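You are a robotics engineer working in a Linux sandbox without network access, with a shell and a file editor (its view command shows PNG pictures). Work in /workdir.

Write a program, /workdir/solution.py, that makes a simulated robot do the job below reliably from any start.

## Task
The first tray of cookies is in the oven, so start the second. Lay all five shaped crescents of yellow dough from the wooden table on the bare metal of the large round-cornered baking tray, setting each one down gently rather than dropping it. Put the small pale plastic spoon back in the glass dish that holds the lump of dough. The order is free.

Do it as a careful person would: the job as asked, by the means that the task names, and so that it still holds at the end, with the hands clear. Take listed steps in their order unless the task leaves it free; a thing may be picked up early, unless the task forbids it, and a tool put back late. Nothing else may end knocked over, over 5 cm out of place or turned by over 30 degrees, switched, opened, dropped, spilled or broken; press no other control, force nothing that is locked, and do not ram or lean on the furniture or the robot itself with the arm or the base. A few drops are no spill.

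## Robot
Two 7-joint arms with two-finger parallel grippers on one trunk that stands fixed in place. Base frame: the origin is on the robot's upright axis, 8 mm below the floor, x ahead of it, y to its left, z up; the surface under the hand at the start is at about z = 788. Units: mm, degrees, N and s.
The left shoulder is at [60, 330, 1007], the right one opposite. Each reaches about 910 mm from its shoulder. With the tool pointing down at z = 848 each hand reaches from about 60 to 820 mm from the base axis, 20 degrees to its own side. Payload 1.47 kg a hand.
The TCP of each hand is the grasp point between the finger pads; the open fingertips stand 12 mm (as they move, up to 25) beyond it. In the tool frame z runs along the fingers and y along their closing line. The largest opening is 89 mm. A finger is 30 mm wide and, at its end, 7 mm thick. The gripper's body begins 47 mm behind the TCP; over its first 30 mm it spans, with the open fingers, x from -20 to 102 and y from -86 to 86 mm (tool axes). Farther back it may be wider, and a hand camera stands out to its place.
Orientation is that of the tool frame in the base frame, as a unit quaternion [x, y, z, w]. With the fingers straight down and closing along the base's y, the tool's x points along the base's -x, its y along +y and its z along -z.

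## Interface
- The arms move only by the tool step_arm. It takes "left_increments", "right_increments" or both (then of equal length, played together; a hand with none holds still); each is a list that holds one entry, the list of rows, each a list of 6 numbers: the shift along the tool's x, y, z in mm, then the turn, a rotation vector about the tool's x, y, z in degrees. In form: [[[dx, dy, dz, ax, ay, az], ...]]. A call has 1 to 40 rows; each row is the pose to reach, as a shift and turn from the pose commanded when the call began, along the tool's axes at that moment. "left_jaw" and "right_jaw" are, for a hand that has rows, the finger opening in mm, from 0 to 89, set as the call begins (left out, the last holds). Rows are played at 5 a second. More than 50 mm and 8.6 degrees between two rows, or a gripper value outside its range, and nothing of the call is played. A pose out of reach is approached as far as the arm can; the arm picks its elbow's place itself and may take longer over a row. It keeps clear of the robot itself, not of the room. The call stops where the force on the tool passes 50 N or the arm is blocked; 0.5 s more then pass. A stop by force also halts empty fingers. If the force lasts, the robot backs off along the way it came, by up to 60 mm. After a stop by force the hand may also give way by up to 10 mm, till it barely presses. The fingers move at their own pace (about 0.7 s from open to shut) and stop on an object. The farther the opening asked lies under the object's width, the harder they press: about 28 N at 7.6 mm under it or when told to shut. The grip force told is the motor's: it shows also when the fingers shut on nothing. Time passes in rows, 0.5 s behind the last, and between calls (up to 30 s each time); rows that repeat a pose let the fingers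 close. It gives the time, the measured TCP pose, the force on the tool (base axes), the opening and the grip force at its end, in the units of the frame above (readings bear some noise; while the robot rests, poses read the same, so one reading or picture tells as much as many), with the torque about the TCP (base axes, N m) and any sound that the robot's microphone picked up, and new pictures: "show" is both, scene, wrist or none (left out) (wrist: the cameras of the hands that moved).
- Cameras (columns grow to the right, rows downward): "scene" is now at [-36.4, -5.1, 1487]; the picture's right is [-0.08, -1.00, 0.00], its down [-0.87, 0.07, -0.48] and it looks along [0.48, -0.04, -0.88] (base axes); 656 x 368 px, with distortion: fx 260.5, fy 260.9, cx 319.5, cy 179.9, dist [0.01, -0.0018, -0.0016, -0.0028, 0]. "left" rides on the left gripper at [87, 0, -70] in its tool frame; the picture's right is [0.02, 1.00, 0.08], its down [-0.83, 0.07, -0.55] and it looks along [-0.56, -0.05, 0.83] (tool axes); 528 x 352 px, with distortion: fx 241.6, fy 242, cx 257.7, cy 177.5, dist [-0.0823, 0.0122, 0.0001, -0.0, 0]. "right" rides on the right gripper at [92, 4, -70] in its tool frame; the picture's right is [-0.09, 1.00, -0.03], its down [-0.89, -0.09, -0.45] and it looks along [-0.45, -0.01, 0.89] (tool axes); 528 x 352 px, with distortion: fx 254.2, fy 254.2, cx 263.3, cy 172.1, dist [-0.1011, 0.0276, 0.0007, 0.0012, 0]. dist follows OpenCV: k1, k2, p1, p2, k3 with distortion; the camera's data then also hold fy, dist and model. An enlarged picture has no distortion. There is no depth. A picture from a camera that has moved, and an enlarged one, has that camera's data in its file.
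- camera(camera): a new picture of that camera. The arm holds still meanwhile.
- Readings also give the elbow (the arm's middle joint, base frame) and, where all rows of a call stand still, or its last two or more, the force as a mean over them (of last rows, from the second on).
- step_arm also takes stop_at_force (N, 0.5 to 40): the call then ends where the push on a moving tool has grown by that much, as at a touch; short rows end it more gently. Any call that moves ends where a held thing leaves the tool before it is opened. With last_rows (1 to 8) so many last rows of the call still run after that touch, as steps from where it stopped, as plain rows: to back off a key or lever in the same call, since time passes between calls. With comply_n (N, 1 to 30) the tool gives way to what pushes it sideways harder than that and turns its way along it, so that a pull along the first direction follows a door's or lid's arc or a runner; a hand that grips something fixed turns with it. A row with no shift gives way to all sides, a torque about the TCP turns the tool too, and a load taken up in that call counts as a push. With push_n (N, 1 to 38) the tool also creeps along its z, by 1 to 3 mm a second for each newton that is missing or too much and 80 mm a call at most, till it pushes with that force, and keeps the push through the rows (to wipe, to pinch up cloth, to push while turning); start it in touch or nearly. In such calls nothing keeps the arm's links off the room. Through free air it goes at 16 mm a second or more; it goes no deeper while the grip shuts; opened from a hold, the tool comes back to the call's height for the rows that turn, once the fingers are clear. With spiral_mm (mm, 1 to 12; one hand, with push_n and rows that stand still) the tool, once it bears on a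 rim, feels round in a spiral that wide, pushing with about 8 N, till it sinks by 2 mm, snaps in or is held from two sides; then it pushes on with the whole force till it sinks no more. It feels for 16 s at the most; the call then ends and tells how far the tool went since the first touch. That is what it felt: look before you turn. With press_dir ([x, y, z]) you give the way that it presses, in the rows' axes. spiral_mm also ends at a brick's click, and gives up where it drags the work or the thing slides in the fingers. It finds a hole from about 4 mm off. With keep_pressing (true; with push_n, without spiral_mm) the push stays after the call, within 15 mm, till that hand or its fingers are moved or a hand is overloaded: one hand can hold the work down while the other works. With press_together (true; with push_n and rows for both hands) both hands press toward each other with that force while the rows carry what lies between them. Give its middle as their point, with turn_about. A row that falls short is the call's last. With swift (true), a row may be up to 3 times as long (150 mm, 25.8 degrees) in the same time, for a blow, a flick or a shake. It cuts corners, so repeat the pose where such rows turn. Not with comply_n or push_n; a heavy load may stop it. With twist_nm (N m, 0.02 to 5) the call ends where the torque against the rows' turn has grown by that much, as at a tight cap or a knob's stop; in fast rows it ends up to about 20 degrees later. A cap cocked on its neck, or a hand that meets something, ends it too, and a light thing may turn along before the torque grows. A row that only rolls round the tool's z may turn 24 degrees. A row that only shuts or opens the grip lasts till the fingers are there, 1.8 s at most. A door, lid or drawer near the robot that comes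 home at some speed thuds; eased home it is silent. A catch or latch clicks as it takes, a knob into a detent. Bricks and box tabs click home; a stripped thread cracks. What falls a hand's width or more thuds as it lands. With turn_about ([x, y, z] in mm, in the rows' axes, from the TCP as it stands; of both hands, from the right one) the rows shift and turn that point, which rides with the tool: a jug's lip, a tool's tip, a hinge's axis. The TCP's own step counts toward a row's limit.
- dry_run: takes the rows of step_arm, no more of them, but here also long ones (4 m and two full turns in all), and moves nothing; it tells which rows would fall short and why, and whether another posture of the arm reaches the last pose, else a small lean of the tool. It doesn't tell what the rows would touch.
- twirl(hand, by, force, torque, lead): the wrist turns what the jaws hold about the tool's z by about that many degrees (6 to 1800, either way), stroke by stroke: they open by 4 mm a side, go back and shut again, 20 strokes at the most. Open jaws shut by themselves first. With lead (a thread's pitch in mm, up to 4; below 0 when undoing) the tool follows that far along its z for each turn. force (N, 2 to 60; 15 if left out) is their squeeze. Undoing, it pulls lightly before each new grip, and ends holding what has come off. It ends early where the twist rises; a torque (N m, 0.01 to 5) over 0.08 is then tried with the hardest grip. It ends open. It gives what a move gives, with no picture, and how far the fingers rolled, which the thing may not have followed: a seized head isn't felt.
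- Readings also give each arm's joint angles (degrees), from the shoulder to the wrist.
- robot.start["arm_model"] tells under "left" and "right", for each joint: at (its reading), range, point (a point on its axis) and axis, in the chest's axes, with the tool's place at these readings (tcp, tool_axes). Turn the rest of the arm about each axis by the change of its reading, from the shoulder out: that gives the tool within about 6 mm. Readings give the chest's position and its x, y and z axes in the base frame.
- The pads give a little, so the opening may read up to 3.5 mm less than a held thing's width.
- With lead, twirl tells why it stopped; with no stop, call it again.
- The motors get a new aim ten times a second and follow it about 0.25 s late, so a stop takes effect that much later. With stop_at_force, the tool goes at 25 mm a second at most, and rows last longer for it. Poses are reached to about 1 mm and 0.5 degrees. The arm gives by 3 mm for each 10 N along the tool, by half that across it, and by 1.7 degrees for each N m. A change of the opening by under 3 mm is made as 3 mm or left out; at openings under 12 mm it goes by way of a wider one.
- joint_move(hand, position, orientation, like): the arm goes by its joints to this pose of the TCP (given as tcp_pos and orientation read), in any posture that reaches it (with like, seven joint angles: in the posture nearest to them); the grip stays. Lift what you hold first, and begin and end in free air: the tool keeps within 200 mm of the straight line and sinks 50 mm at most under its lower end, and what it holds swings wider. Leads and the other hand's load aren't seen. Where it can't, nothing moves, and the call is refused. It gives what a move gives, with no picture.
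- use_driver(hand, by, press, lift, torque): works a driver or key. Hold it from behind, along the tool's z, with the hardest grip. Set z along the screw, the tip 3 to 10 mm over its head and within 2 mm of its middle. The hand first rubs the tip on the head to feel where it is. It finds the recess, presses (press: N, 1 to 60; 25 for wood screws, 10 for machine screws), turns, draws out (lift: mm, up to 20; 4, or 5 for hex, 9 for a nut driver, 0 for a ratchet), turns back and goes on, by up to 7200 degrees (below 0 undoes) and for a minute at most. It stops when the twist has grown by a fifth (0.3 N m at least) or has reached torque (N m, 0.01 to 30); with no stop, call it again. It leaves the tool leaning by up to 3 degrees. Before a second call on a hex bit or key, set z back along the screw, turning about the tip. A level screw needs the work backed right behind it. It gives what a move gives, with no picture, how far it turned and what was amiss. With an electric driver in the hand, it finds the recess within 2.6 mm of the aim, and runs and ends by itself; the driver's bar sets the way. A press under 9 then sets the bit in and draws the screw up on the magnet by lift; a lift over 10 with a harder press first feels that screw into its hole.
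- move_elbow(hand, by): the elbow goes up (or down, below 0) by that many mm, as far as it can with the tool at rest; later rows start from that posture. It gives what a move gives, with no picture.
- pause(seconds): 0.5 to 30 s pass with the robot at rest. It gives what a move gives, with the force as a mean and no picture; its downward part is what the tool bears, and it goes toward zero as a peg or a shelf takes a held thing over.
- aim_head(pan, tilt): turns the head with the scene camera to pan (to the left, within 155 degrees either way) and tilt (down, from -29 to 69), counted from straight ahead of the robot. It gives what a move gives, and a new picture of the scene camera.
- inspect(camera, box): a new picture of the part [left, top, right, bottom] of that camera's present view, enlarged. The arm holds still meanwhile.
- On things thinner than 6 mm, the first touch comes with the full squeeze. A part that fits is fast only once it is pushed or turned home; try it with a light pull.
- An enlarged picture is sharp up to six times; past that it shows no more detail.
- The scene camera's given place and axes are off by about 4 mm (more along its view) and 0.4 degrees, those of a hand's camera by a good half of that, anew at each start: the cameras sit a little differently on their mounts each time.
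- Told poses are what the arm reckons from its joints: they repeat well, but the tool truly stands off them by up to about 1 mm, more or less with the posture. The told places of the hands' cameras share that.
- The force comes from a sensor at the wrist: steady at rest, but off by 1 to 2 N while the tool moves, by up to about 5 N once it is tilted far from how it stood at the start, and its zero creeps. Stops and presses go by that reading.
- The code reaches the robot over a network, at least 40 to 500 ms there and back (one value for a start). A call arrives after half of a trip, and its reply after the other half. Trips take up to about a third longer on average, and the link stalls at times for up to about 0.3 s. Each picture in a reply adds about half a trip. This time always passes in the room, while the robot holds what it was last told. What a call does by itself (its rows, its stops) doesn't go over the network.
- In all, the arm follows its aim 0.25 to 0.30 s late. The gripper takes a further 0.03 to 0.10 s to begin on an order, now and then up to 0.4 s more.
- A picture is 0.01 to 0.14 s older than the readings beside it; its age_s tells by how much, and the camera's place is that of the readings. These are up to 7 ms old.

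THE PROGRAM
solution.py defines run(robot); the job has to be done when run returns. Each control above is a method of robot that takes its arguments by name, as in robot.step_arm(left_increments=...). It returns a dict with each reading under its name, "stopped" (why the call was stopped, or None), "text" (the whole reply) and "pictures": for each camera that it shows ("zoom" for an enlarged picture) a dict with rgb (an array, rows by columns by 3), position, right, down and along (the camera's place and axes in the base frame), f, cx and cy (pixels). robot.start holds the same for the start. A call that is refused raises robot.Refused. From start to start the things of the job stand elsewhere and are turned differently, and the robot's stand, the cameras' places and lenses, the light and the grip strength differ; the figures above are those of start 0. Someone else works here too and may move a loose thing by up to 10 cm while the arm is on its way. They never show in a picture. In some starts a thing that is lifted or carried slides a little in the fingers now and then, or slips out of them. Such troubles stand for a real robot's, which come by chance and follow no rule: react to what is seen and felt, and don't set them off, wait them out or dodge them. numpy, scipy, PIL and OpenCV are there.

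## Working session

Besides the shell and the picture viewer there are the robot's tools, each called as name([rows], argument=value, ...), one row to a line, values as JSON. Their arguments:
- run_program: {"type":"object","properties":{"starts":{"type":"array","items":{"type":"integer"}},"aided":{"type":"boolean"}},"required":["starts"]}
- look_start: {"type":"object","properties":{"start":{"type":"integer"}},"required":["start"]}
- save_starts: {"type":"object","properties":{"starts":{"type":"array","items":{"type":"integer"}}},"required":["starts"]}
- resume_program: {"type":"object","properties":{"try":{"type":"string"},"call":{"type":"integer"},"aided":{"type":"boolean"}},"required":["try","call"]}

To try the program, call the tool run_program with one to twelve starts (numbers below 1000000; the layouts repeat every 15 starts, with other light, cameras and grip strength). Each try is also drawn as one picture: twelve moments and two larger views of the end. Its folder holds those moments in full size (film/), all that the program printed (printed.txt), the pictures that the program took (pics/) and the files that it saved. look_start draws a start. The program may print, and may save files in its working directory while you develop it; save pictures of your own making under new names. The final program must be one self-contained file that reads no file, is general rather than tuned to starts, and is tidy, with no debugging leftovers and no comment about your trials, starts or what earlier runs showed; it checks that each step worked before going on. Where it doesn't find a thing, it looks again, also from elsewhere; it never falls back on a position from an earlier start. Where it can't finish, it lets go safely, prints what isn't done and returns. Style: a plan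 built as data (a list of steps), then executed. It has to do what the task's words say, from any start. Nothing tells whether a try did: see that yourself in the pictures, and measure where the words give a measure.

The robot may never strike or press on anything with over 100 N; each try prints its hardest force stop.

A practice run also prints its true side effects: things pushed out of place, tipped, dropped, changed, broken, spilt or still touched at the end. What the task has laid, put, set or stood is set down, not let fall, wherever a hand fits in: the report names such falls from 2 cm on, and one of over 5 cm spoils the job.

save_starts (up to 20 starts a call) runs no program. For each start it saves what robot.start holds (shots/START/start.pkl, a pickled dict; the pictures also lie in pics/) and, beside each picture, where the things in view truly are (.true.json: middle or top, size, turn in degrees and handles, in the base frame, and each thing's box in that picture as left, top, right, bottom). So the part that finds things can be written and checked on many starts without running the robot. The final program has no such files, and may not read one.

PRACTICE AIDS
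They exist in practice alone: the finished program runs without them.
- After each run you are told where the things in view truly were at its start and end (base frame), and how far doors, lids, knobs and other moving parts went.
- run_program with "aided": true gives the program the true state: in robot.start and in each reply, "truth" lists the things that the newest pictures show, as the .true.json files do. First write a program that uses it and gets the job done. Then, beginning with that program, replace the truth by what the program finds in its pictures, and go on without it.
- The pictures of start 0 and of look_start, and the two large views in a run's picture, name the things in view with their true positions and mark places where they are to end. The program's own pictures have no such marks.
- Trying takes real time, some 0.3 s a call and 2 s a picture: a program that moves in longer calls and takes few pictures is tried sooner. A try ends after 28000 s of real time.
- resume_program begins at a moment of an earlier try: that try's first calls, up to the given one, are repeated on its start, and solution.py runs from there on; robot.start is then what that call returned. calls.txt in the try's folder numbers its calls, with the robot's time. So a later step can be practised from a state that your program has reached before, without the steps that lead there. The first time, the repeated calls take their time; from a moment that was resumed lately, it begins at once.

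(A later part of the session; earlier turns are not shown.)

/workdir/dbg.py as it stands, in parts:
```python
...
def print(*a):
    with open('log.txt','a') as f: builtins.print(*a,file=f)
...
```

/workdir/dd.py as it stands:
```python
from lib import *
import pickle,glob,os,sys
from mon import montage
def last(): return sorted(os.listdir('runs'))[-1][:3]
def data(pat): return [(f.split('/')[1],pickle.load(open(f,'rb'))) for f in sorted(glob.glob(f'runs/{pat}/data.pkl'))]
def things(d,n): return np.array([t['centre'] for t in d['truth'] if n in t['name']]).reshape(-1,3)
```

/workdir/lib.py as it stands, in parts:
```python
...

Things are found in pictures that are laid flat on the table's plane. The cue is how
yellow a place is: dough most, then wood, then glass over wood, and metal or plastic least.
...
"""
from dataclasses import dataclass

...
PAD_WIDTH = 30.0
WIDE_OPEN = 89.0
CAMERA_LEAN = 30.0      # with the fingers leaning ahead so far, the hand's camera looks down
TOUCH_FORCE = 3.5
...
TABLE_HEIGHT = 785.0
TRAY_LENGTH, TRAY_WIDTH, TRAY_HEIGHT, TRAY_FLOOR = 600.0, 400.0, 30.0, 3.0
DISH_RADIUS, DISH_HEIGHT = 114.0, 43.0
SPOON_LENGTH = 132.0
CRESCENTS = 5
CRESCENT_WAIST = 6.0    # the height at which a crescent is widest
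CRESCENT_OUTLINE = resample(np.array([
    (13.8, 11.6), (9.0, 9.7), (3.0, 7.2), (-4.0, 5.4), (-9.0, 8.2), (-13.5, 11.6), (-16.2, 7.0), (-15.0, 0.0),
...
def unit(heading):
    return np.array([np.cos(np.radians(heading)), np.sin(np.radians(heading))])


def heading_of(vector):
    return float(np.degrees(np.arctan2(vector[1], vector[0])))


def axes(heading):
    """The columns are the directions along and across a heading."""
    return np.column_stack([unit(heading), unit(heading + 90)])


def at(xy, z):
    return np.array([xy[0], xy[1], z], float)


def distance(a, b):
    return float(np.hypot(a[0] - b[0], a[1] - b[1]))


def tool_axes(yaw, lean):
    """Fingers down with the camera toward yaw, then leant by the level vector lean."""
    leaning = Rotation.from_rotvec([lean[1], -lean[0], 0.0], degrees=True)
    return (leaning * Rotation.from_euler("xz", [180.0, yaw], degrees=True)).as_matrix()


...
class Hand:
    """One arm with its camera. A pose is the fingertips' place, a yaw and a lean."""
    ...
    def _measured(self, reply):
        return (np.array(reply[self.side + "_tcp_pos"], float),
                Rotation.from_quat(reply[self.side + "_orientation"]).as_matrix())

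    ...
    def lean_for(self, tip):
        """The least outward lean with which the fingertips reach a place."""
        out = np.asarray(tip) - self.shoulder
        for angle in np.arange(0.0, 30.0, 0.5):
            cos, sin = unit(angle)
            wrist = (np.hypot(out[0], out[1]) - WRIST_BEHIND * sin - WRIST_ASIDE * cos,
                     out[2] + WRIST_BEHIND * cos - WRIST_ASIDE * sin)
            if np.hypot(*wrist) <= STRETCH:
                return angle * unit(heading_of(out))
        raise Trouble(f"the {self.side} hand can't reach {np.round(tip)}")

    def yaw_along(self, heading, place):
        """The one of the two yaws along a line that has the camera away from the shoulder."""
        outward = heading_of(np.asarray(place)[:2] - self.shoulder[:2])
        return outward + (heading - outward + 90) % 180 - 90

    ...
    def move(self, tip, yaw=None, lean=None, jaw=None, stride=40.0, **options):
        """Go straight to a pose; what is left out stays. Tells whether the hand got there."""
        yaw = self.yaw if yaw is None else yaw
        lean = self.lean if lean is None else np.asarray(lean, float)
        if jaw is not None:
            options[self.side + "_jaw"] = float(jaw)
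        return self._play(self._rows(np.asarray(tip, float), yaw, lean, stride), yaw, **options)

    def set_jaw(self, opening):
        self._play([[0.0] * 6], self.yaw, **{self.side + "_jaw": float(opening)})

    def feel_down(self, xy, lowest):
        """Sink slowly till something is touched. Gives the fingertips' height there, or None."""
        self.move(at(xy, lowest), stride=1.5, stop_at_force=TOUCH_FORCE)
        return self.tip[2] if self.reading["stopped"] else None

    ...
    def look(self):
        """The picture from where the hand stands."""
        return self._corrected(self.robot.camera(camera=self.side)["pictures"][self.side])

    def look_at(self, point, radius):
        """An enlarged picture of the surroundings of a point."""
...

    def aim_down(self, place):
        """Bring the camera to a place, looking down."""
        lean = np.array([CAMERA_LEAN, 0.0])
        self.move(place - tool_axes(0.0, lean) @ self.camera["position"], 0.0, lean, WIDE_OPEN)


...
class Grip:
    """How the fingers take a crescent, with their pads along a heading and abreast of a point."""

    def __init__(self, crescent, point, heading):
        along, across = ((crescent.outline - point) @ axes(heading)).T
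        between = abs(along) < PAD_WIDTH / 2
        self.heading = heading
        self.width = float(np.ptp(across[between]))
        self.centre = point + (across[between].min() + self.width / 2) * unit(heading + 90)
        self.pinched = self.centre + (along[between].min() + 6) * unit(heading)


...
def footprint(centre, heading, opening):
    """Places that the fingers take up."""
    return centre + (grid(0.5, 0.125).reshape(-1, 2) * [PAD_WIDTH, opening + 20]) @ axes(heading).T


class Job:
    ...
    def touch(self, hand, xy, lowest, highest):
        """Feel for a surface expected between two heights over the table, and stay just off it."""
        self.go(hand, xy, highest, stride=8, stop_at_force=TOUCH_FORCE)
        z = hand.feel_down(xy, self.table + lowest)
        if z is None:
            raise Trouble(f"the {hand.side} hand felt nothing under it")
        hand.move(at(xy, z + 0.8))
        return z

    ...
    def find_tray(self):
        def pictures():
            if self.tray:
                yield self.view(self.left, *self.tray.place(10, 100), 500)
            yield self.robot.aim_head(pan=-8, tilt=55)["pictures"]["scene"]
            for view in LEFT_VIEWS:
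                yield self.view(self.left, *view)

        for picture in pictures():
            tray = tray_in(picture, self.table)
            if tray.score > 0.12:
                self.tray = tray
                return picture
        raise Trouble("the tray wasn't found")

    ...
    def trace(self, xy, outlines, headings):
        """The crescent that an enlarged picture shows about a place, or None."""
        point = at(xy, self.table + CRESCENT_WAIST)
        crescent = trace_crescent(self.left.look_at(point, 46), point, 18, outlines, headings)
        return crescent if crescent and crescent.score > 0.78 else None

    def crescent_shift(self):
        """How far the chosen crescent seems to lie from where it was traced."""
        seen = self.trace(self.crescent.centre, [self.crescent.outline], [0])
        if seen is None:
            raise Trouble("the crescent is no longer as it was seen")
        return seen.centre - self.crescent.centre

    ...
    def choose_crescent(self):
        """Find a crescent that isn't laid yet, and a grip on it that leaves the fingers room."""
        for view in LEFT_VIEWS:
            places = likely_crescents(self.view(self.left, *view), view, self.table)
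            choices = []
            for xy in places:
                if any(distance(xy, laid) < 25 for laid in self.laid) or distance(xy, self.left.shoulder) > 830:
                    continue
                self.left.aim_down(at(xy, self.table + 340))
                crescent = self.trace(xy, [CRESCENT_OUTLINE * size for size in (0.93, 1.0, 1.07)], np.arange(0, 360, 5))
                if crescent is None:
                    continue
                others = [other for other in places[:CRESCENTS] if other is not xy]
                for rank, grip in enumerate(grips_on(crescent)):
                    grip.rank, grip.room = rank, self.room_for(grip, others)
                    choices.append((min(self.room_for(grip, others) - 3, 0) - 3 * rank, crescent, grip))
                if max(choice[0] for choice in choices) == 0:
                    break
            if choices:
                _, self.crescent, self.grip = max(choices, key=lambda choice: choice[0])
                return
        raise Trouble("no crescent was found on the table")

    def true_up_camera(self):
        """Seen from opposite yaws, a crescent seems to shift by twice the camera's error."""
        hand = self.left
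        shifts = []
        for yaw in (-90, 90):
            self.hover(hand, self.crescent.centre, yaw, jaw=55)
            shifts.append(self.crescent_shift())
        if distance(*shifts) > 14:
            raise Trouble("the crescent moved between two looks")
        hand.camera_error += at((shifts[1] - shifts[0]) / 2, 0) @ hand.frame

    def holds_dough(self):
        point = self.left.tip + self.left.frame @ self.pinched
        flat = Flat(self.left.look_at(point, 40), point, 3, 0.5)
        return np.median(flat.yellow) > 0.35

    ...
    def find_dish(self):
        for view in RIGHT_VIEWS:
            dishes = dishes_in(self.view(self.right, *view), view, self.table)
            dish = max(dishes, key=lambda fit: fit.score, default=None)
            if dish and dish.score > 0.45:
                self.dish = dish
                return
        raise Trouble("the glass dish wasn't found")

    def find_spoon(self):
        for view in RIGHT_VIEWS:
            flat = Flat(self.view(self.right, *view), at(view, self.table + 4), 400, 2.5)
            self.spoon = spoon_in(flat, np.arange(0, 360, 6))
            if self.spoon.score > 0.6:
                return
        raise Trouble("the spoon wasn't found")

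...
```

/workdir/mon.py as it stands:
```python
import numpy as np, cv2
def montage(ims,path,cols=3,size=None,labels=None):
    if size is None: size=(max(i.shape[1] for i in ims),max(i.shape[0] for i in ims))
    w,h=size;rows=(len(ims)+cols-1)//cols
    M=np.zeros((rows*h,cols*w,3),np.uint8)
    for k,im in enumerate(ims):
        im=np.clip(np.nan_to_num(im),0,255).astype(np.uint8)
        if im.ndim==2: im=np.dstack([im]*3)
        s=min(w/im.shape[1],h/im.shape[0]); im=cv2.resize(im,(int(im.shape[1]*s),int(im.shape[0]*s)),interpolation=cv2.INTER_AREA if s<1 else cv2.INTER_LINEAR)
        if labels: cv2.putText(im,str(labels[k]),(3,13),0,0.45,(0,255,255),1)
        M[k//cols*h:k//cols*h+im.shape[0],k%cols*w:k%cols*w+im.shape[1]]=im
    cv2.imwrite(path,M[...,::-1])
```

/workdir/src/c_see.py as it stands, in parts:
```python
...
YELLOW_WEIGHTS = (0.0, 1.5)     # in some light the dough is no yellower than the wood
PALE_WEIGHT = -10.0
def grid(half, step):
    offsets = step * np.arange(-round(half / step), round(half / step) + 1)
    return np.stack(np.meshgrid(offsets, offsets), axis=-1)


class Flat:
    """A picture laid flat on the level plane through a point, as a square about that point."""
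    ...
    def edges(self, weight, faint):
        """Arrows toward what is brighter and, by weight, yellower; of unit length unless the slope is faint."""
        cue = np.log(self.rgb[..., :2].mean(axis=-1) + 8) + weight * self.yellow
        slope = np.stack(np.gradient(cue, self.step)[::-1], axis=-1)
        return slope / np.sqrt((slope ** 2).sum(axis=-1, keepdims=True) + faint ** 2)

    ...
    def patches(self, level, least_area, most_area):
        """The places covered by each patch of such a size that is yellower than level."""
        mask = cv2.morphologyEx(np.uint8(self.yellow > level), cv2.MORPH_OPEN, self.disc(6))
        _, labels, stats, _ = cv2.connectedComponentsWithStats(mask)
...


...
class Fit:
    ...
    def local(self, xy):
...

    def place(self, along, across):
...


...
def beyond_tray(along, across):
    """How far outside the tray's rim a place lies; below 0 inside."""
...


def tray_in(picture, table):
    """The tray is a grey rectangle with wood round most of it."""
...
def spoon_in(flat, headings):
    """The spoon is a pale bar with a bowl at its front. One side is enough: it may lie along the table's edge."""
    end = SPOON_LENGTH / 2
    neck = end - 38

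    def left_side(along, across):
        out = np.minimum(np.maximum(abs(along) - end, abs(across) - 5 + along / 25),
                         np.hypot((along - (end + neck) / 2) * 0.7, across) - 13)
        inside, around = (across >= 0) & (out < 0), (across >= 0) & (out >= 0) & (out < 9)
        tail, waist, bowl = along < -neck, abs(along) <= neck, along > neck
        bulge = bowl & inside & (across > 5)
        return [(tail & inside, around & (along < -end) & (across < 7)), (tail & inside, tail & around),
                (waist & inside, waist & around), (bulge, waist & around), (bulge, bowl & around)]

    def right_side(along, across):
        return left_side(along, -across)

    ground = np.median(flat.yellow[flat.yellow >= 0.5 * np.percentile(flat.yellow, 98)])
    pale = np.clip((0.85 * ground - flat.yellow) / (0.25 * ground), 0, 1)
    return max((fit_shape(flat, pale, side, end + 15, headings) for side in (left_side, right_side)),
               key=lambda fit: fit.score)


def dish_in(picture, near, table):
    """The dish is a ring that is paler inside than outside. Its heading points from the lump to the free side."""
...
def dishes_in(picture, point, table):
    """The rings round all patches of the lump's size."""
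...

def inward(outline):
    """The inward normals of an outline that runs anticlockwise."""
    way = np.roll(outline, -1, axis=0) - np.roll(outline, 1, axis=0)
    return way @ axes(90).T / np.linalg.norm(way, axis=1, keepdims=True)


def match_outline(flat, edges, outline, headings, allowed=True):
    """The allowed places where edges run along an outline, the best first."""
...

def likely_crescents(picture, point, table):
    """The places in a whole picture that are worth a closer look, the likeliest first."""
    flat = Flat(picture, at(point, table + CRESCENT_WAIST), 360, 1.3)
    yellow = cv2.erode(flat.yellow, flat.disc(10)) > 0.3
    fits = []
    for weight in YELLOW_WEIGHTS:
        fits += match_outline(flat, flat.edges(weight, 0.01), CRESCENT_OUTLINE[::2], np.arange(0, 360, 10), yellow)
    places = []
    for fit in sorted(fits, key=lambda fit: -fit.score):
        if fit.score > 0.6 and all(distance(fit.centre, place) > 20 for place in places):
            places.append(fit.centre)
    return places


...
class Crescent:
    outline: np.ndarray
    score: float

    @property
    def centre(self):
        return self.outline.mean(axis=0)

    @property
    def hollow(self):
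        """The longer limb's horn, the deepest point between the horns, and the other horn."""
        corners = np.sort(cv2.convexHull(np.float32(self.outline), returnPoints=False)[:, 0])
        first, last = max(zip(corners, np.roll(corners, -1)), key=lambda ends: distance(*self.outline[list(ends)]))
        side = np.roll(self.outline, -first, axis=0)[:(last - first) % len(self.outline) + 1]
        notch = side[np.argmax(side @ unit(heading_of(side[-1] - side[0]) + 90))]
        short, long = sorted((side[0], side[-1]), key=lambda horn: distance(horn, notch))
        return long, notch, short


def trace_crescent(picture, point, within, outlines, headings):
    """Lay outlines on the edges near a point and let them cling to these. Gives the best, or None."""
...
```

```bash
cd /workdir; python - <<'E'
s=open('src/a_head.py').read()
i=s.index('CRESCENT_OUTLINE =')
s=s[:i]+'''
# Outlines, anticlockwise: a crescent lying flat, one whose limb was pinched, one on edge, half a spoon.
CRESCENT = resample(np.array([
    (13.8, 11.6), (9.0, 9.7), (3.0, 7.2), (-4.0, 5.4), (-9.0, 8.2), (-13.5, 11.6), (-16.2, 7.0), (-15.0, 0.0),
    (-12.5, -6.3), (-7.0, -10.3), (0.0, -11.5), (7.0, -9.6), (12.5, -5.2), (15.5, 0.5), (16.3, 7.0)]), 60)
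PINCHED = resample(np.array([
    (16.0, 9.8), (10.0, 8.0), (3.5, 5.8), (-4.0, 3.8), (-10.0, 7.8), (-14.5, 11.0), (-17.0, 6.5), (-16.0, 0.0),
    (-13.0, -6.3), (-7.0, -9.5), (0.0, -8.5), (6.0, -6.0), (12.0, -3.5), (16.5, 0.0), (18.5, 5.5)]), 60)
ON_EDGE = resample(np.array([(17.0, 0.0), (0.0, 6.5), (-17.0, 0.0), (0.0, -6.5)]), 60)
SPOON_SIDE = np.array([(66, 2), (62, 7), (55, 11.5), (46, 13.5), (37, 11), (30, 6), (24, 3.7),
                       (0, 4.7), (-30, 6), (-64, 8), (-66, 5)])

# Where the hands' cameras look from, in turn: x, y and the height over the table.
LEFT_VIEWS = [(560, 270, 450), (400, 300, 340), (720, 260, 320), (450, 100, 400), (560, 430, 360)]
RIGHT_VIEWS = [(560, -450, 480), (370, -490, 430), (700, -450, 430), (400, -280, 450), (480, -680, 450)]

# The handling.
SLOTS = [(along, across) for across in (60, -10) for along in (95, 30, -35, -100, -165)]    # on the tray
HOVER = 55.0            # heights of the fingertips over the table
CARRY = 41.0
SQUEEZE = 3.0           # the dough is soft: more than this flattens it
LEAST_OPENING = 12.5
TRIES = 6


class Trouble(Exception):
    """A step has not worked as it should."""
'''
s=s.replace('SPOON_LENGTH = 132.0\n','')
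open('src/a_head.py','w').write(s)

s=open('src/b_hand.py').read()
i=s.index('    def aim_down')
s=s[:i]+'''    def aim_down(self, place, lean=CAMERA_LEAN):
        """Bring the camera to a place in free air, looking down."""
        self.move(place - tool_axes(0.0, [lean, 0.0]) @ self.camera["position"], 0.0, [lean, 0.0], WIDE_OPEN)
        self._unwind()

    def _unwind(self):
        """The upper arm twists little by little, which would run the shoulder into its stop."""
        joints = self.reading[self.side + "_joint angles"]
        if abs(joints[2]) > 35:
            with suppress(self.robot.Refused):
                self.reading = self.robot.joint_move(
                    hand=self.side, position=self.tcp.tolist(),
                    orientation=Rotation.from_matrix(self.frame).as_quat().tolist(),
                    like=[joints[0] + joints[2], joints[1], 0.0, joints[3], 0.0, *joints[5:]])
                self.tcp, self.frame = self._measured(self.reading)
'''
open('src/b_hand.py','w').write(s)

s=open('src/c_see.py').read()
s=s.replace('CRESCENT_OUTLINE','CRESCENT')
s=s.replace('''    end = SPOON_LENGTH / 2
    neck = end - 38
''','''    end, neck = 66, 28
''')
s=s.replace('''        out = np.minimum(np.maximum(abs(along) - end, abs(across) - 5 + along / 25),
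                         np.hypot((along - (end + neck) / 2) * 0.7, across) - 13)
''','''        out = np.maximum(abs(along) - end, across - np.interp(along, *SPOON_SIDE[::-1].T))
''')
s=s.replace('''    for weight in YELLOW_WEIGHTS:
        fits += match_outline(flat, flat.edges(weight, 0.01), CRESCENT[::2], np.arange(0, 360, 10), yellow)
''','''    for weight, outline in product(YELLOW_WEIGHTS, (CRESCENT, PINCHED)):
        fits += match_outline(flat, flat.edges(weight, 0.01), outline[::2], np.arange(0, 360, 10), yellow)
''')
s=s.replace('''def likely_crescents''','''def spoon_lies_in(dish, picture, table):
    """Whether the spoon's outline shows well within the dish's rim."""
    flat = Flat(picture, at(dish.centre, table + 20), DISH_RADIUS + 30, 1.2)
    corners = np.vstack([SPOON_SIDE, SPOON_SIDE[::-1] * [1, -1]])
    outline = np.linspace(corners, np.roll(corners, -1, axis=0), 3, endpoint=False, axis=1).reshape(-1, 2)
    within = np.linalg.norm(flat.xy - dish.centre, axis=-1) < 0.7 * DISH_RADIUS
    fits = [fit for size in (0.94, 1.0, 1.06)
            for fit in match_outline(flat, flat.edges(PALE_WEIGHT, 0.1), size * outline, np.arange(0, 360, 2), within)]
    return max((fit.score for fit in fits), default=0.0) > 0.6


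def likely_crescents''')
s=s.replace('''def inward(''','''def least_width(points):
    return np.ptp(points @ unit(np.arange(0, 180, 5)), axis=0).min()


def inward(''')
open('src/c_see.py','w').write(s)
E
sed -i 's/^from dataclasses import dataclass/from contextlib import suppress\nfrom dataclasses import dataclass\nfrom itertools import product\nfrom typing import Callable, Optional/' src/a_head.py
cat > src/d_job.py <<'E'


# ---------------------------------------------------------------- the job

class Grip:
    """How the fingers take a crescent, with their pads along a heading and abreast of a point."""

    def __init__(self, crescent, point, heading):
        along, across = ((crescent.outline - point) @ axes(heading)).T
        between = abs(along) < PAD_WIDTH / 2
        self.heading = heading
        self.width = float(np.ptp(across[between]))
        self.centre = point + (across[between].min() + self.width / 2) * unit(heading + 90)
        self.dough = self.centre + along[between].mean() * unit(heading)


def grips_on(crescent):
    """The grips, each with a handicap. The limb is best: a horn pressed against a pad tends to cling to it."""
    long, notch, short = crescent.hollow
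    limb = heading_of(long - notch)
    grips = [(0, Grip(crescent, notch + (PAD_WIDTH / 2 + 0.5) * unit(limb), limb)),
             (6, Grip(crescent, crescent.centre, heading_of(long - short)))]
    return [(handicap + 5 * max(LEAST_OPENING + 2 - grip.width, 0), grip) for handicap, grip in grips]


def footprint(centre, heading, opening):
    """Places that the fingers take up."""
    return centre + (grid(0.5, 0.125).reshape(-1, 2) * [PAD_WIDTH, opening + 20]) @ axes(heading).T


class Job:
    """What is known of the table, and the actions and checks from which the plan is made."""

    def __init__(self, robot):
        self.robot = robot
        self.left, self.right = Hand(robot, "left"), Hand(robot, "right")
        self.table = TABLE_HEIGHT
        self.tray = self.dish = self.spoon = None
        self.crescent = self.grip = None    # the crescent that is next, and how it is taken
        self.pinched = None                 # where its dough sits, in the tool's axes
        self.laid = []                      # the places of the crescents on the tray
        self.taken_from = {}                # for a hand that holds something, the way to put it back

    # Moves that all steps share.

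    def view(self, hand, x, y, height):
        hand.aim_down(at([x, y], self.table + height))
        return hand.look()

    def go(self, hand, xy, height, yaw=None, lean=None, **options):
        if not hand.move(at(xy, self.table + height), yaw, lean, **options):
            raise Trouble(f"the {hand.side} hand didn't get to {np.round(xy)}: {hand.reading['stopped']}")

    def hover(self, hand, xy, yaw=None, **options):
        self.go(hand, xy, HOVER, yaw, hand.lean_for(at(xy, self.table + HOVER)), **options)

    def touch(self, hand, xy, lowest, highest):
        """Feel for a surface expected between two heights over the table, and stay just off it."""
        self.go(hand, xy, highest, stride=8, stop_at_force=TOUCH_FORCE)
        z = hand.feel_down(xy, self.table + lowest)
        if z is None:
            raise Trouble(f"the {hand.side} hand felt nothing under it")
        hand.move(at(xy, z + 0.8))
        return z

    def let_go(self, hand):
        hand.set_jaw(hand.opening + 13)
        self.taken_from.pop(hand, None)
        hand.move(at(hand.tip, max(self.table + HOVER, hand.tip[2] + 15)), stride=5)

    def withdraw(self):
        """Set down what is held, and take both hands up and out of the head's view."""
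        for hand, (x, y, height) in ((self.right, RIGHT_VIEWS[0]), (self.left, LEFT_VIEWS[0])):
            if hand in self.taken_from:
                above, yaw, lean = self.taken_from[hand]
                hand.move(at(hand.tip, above[2]), stride=10)
                hand.move(above, yaw, lean, stride=25)
                hand.feel_down(hand.tip, self.table - 4)
                self.let_go(hand)
            if hand.tip[2] < self.table + 130:
                inward_by = 50 * unit(heading_of(hand.shoulder - hand.tip))
                hand.move(at(hand.tip, max(self.table + HOVER, hand.tip[2])), stride=10)
                hand.move(at(hand.tip[:2] + inward_by, self.table + 140))
            hand.aim_down(at([x, y], self.table + height))

    # The tray.

    def tray_pictures(self):
        if self.tray:
            yield self.view(self.left, *self.tray.place(10, 100), 500)
        yield self.robot.aim_head(pan=-8, tilt=55)["pictures"]["scene"]
        for view in LEFT_VIEWS:
            yield self.view(self.left, *view)

    def find_tray(self):
        """Find the tray, and the crescents that lie on its floor."""
        for picture in self.tray_pictures():
            tray = tray_in(picture, self.table)
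            if tray.score > 0.12:
                flat = Flat(picture, at(tray.centre, self.table + TRAY_FLOOR + CRESCENT_WAIST), 360, 1.5)
                metal = np.median(flat.yellow[beyond_tray(*tray.local(flat.xy).T).T < -25])
                places = [patch.mean(axis=0) for patch in flat.patches(metal + 0.22, 200, 1000)]
                self.tray, self.laid = tray, [xy for xy in places if beyond_tray(*tray.local(xy)) < -25]
                return
        raise Trouble("the tray wasn't found")

    def count_laid(self):
        self.find_tray()
        return len(self.laid)

    def free_slot(self):
        """The first place on the tray that is free and in easy reach."""
        slots = [self.tray.place(*slot) for slot in SLOTS]
        return min(slots, key=lambda xy: (any(distance(xy, laid) < 50 for laid in self.laid),
                                          np.linalg.norm(self.left.lean_for(at(xy, self.table + HOVER)))))

    def feel_table_height(self):
        spot = self.free_slot()
        self.go(self.left, spot, 70, 0.0, self.left.lean_for(at(spot, self.table + 70)), jaw=25)
        self.table = self.touch(self.left, spot, -35, 25) - TRAY_FLOOR
        self.go(self.left, spot, HOVER)

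    # The crescents.

    def trace(self, xy, outlines, headings):
        """The crescent that an enlarged picture shows about a place, or None."""
        point = at(xy, self.table + CRESCENT_WAIST)
        crescent = trace_crescent(self.left.look_at(point, 46), point, 18, outlines, headings)
        return crescent if crescent and crescent.score > 0.8 else None

    def trace_from_above(self, xy):
        lean = np.interp(distance(xy, self.left.shoulder), [350, 600], [15, CAMERA_LEAN])
        self.left.aim_down(at(xy, self.table + 340), lean)
        outlines = [0.93 * CRESCENT, CRESCENT, 1.07 * CRESCENT, PINCHED, PINCHED[::-1] * [-1, 1], ON_EDGE]
        return self.trace(xy, outlines, np.arange(0, 360, 5))

    def crescent_shift(self):
        """How far the chosen crescent seems to lie from where it was traced."""
        seen = self.trace(self.crescent.centre, [self.crescent.outline], np.arange(-30, 31, 5))
        if seen is None or np.ptp(seen.outline - self.crescent.outline, axis=0).max() > 9:
            raise Trouble("the crescent no longer lies as it did")
        return seen.centre - self.crescent.centre

    def room_for(self, fingers, others):
        """The gap between the fingers and the tray's rim or other crescents."""
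        gaps = [np.linalg.norm(fingers - xy, axis=1).min() - 14 for xy in others]
        return min([abs(beyond_tray(*self.tray.local(fingers).T) + 10).min() - 10, *gaps])

    def choose_crescent(self):
        """Find a crescent that isn't laid yet, and a grip on it that leaves the fingers room."""
        for view in LEFT_VIEWS:
            places = [xy for xy in likely_crescents(self.view(self.left, *view), view, self.table)
                      if all(distance(xy, laid) > 25 for laid in self.laid) and distance(xy, self.left.shoulder) < 840]
            missing = max(CRESCENTS - len(self.laid), 1)
            choices = []
            for xy in places[:missing + 3]:
                crescent = self.trace_from_above(xy)
                if crescent and crescent.on_edge:
                    self.topple(crescent)
                    raise Trouble("a crescent stood on edge")
                others = [other for other in places[:missing] if other is not xy] + self.laid
                for handicap, grip in grips_on(crescent) if crescent else []:
                    room = self.room_for(footprint(grip.centre, grip.heading, grip.width + 9), others)
                    choices.append((handicap + max(3 - room, 0), crescent, grip))
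                if any(cost == 0 for cost, _, _ in choices):
                    break
            if choices:
                _, self.crescent, self.grip = min(choices, key=lambda choice: choice[0])
                return
        raise Trouble("no crescent was found on the table")

    def true_up_camera(self):
        """Seen from opposite yaws, a crescent seems to shift by twice the camera's error."""
        hand = self.left
        shifts = []
        for yaw in (-90, 90):
            self.hover(hand, self.crescent.centre, yaw, jaw=55)
            shifts.append(self.crescent_shift())
        if distance(*shifts) > 18:
            raise Trouble("the crescent moved between two looks")
        hand.camera_error += at((shifts[1] - shifts[0]) / 2, 0) @ hand.frame

    def check_dough_is_held(self):
        hand = self.left
        point = hand.tip + hand.frame @ self.pinched
        if not self.holds_dough(point):
            self.let_go(hand)
            raise Trouble("the crescent isn't between the fingers")

    def take_crescent(self):
        hand, grip = self.left, self.grip
        self.hover(hand, self.crescent.centre, hand.yaw_along(grip.heading, grip.centre), jaw=55)
        xy = grip.centre + self.crescent_shift()
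        self.hover(hand, xy, jaw=grip.width + 9)
        self.touch(hand, xy, -5, 16)
        hand.set_jaw(max(grip.width - SQUEEZE, LEAST_OPENING))
        self.taken_from[hand] = at(xy, self.table + CARRY), hand.yaw, hand.lean
        self.pinched = at(grip.dough - grip.centre, CRESCENT_WAIST) @ hand.frame
        hand.move(at(xy, self.table + CARRY), stride=8)
        self.check_dough_is_held()

    def lay_crescent(self):
        """The hand swings about the shoulder with its lean, so that the crescent stays level."""
        hand, slot = self.left, self.free_slot()
        swing = heading_of(slot - hand.shoulder[:2]) - heading_of(hand.tip - hand.shoulder)
        xy = slot + axes(swing) @ (self.grip.centre - self.crescent.centre)
        lean = max(axes(swing) @ hand.lean, hand.lean_for(at(xy, self.table + HOVER)), key=np.linalg.norm)
        hand.move(at(xy, self.table + CARRY), hand.yaw + swing, lean, stride=25)
        self.check_dough_is_held()
        self.touch(hand, xy, TRAY_FLOOR - 6, TRAY_FLOOR + 9)
        self.let_go(hand)

    def topple(self, crescent):
        """Lay a crescent that stands on edge flat, with a stroke that passes over one that lies."""
        hand, xy = self.left, crescent.centre
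        way = unit(crescent.thin_heading)
        way *= np.copysign(1, way @ (self.tray.centre - xy))
        height = 14 + (TRAY_FLOOR if beyond_tray(*self.tray.local(xy)) < 0 else 0)
        self.hover(hand, xy - 22 * way, hand.yaw_along(heading_of(way) + 90, xy), jaw=2)
        self.crescent = crescent
        self.go(hand, xy - 22 * way, height, stride=8, stop_at_force=TOUCH_FORCE)
        hand.move(at(xy + 2 * way, self.table + height), stride=4, stop_at_force=TOUCH_FORCE)
        self.go(hand, hand.tip, HOVER, stride=10)

    def lay_all_flat(self):
        for xy in self.laid:
            crescent = self.trace_from_above(xy)
            if crescent and crescent.on_edge:
                self.topple(crescent)
                raise Trouble("a crescent stood on edge")

    # The spoon.

    def find_dish(self):
        for view in RIGHT_VIEWS:
            dishes = dishes_in(self.view(self.right, *view), view, self.table)
            dish = max(dishes, key=lambda fit: fit.score, default=None)
            if dish and dish.score > 0.42:
                self.dish = dish
                return
        raise Trouble("the glass dish wasn't found")

    def spoon_is_in_dish(self):
        self.find_dish()
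        self.right.aim_down(at(self.dish.centre - [50, 0], self.table + 420))
        picture = self.right.look_at(at(self.dish.centre, self.table + DISH_HEIGHT), DISH_RADIUS + 25)
        return spoon_lies_in(self.dish, picture, self.table)

    def spoon_near(self, guess, picture):
        """The spoon as a closer picture shows it, or None."""
        spoon = spoon_in(Flat(picture, at(guess.centre, self.table + 4), 100, 1.0), guess.heading + np.arange(-10, 11, 2))
        return spoon if spoon.score > 0.62 else None

    def find_spoon(self):
        for view in RIGHT_VIEWS:
            flat = Flat(self.view(self.right, *view), at(view, self.table + 4), 400, 2.5)
            guess = spoon_in(flat, np.arange(0, 360, 5))
            self.spoon = self.spoon_near(guess, self.right.look_at(at(guess.centre, self.table), 100))
            if self.spoon and distance(self.spoon.centre, self.dish.centre) > 0.7 * DISH_RADIUS:
                return
        raise Trouble("the spoon wasn't found")

    def check_spoon_is_held(self):
        if not 5.5 < self.right.opening < 30:
            self.let_go(self.right)
            raise Trouble("the spoon isn't between the fingers")

    def take_spoon(self):
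        hand, guess = self.right, self.spoon
        self.hover(hand, guess.centre, hand.yaw_along(guess.heading, guess.centre))
        picture = hand.look()
        spoon = self.spoon_near(guess, picture)
        if spoon is None:
            raise Trouble("the spoon no longer lies as it did")
        # At the table's edge the fingers close a little toward the wood, so as not to push the spoon off.
        flat = Flat(picture, at(spoon.centre, self.table), 30, 2.0)
        wood = flat.yellow > 0.6 * np.percentile(flat.yellow, 90)
        inland = flat.xy[wood].mean(axis=0) - spoon.centre
        xy = spoon.centre + 0.2 * inland
        self.hover(hand, xy, hand.yaw + spoon.heading - guess.heading, jaw=30)
        self.touch(hand, xy, -6, 14)
        hand.set_jaw(3)
        self.taken_from[hand] = at(xy + 2 * inland, self.table + HOVER), hand.yaw, hand.lean
        hand.move(at(xy + 2 * inland, self.table + HOVER), stride=12)
        self.check_spoon_is_held()

    def bring_spoon_over_dish(self):
        hand = self.right
        for _ in range(3):
            xy = self.dish.place(48, 0)
            tip = at(xy, self.table + HOVER)
            reached = hand.move(tip, hand.yaw_along(self.dish.heading + 90, xy), hand.lean_for(tip), stride=25)
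            self.check_spoon_is_held()
            dish = dish_in(hand.look(), self.dish.centre, self.table)
            if not reached or dish.score < 0.22:
                break
            if distance(dish.centre, self.dish.centre) < 15:
                return
            self.dish = dish
        raise Trouble("the dish isn't under the spoon")

    def lay_spoon(self):
        self.touch(self.right, self.right.tip[:2], 0, DISH_HEIGHT - 3)
        self.let_go(self.right)


# ---------------------------------------------------------------- the plan

@dataclass
class Step:
    name: str
    actions: list                       # each raises Trouble where it sees that it hasn't worked
    is_done: Optional[Callable] = None  # a look at the outcome; a step without one is done by its actions
    needs: tuple = ()
    done: bool = False


def make_plan(job):
    height = Step("find the tray and feel how high it stands", [job.withdraw, job.find_tray, job.feel_table_height])
    camera = Step("true up the left hand's camera", [job.choose_crescent, job.true_up_camera], needs=(height,))
    crescents = []
    for number in range(1, CRESCENTS + 1):
        crescents.append(Step(f"lay crescent {number} on the tray",
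                              [job.choose_crescent, job.take_crescent, job.lay_crescent],
                              lambda number=number: job.count_laid() >= number, needs=(height, *crescents)))
    flat = Step("see that the crescents lie flat", [job.find_tray, job.lay_all_flat, job.withdraw], needs=(*crescents,))
    spoon = Step("put the spoon in the glass dish",
                 [job.find_spoon, job.take_spoon, job.bring_spoon_over_dish, job.lay_spoon, job.withdraw],
                 job.spoon_is_in_dish, needs=(height,))
    return [height, camera, *crescents, flat, spoon]


def carry_out(step, job):
    """Work at a step till it is seen to be done. Tells whether it is."""
    for tries_left in range(TRIES, -1, -1):
        try:
            if step.is_done() if step.is_done else step.done:
                return True
            for action in step.actions if tries_left else []:
                action()
            step.done = True
        except (Trouble, job.robot.Refused) as trouble:
            print(f"{step.name}: {trouble}")
            with suppress(job.robot.Refused):
                job.withdraw()
    return False


def run(robot):
    job = Job(robot)
    plan = make_plan(job)
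    # The second pass sees that all still holds, and takes up what was left.
    for step in plan + plan:
        step.done = all(needed.done for needed in step.needs) and carry_out(step, job)
    job.withdraw()
    left_undone = [step.name for step in plan if not step.done]
    print("Not done: " + "; ".join(left_undone) if left_undone else "All done.")
E
python - <<'E'
s=open('/workdir/src/c_see.py').read()
s=s.replace('''def least_width(points):
    return np.ptp(points @ unit(np.arange(0, 180, 5)), axis=0).min()


''','')
s=s.replace('''    @property
    def hollow''','''    @property
    def thin_heading(self):
        """The direction in which it is narrowest."""
        return np.ptp(self.outline @ unit(np.arange(180)), axis=0).argmin()

    @property
    def on_edge(self):
        return np.ptp(self.outline @ unit(self.thin_heading)) < 16.5

    @property
    def hollow''')
open('/workdir/src/c_see.py','w').write(s)
s=open('/workdir/src/b_hand.py').read()
s=s.replace('''                return angle * unit(heading_of(out))
        raise Trouble(f"the {self.side} hand can't reach {np.round(tip)}")
''','''                break
        return angle * unit(heading_of(out))
''')
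open('/workdir/src/b_hand.py','w').write(s)
E
cat src/[a-d]_*.py > lib.py; python - <<'E'
from dd import *
ims=[];lab=[]
for f,D in data('01[23]*'):
    n=0
    for d in D:
        if 'holds_dough' in d['stack'] and 'take_crescent' in d['stack']:
            c=things(d,'cres');h=len(c) and (c[:,2]>d['z0']+25).any();n+=1
            if not h or ('013' in f and n in(2,5)) or f[9:] in('35','58','55','30'):
                im=d['p']['rgb'][:,88:-88].astype(np.float32);ims.append(im);lab.append(f'{f[9:]} {h}')
montage(ims,'v/m0.png',11,(150,150),lab)
E
```

```text
(no output)
```

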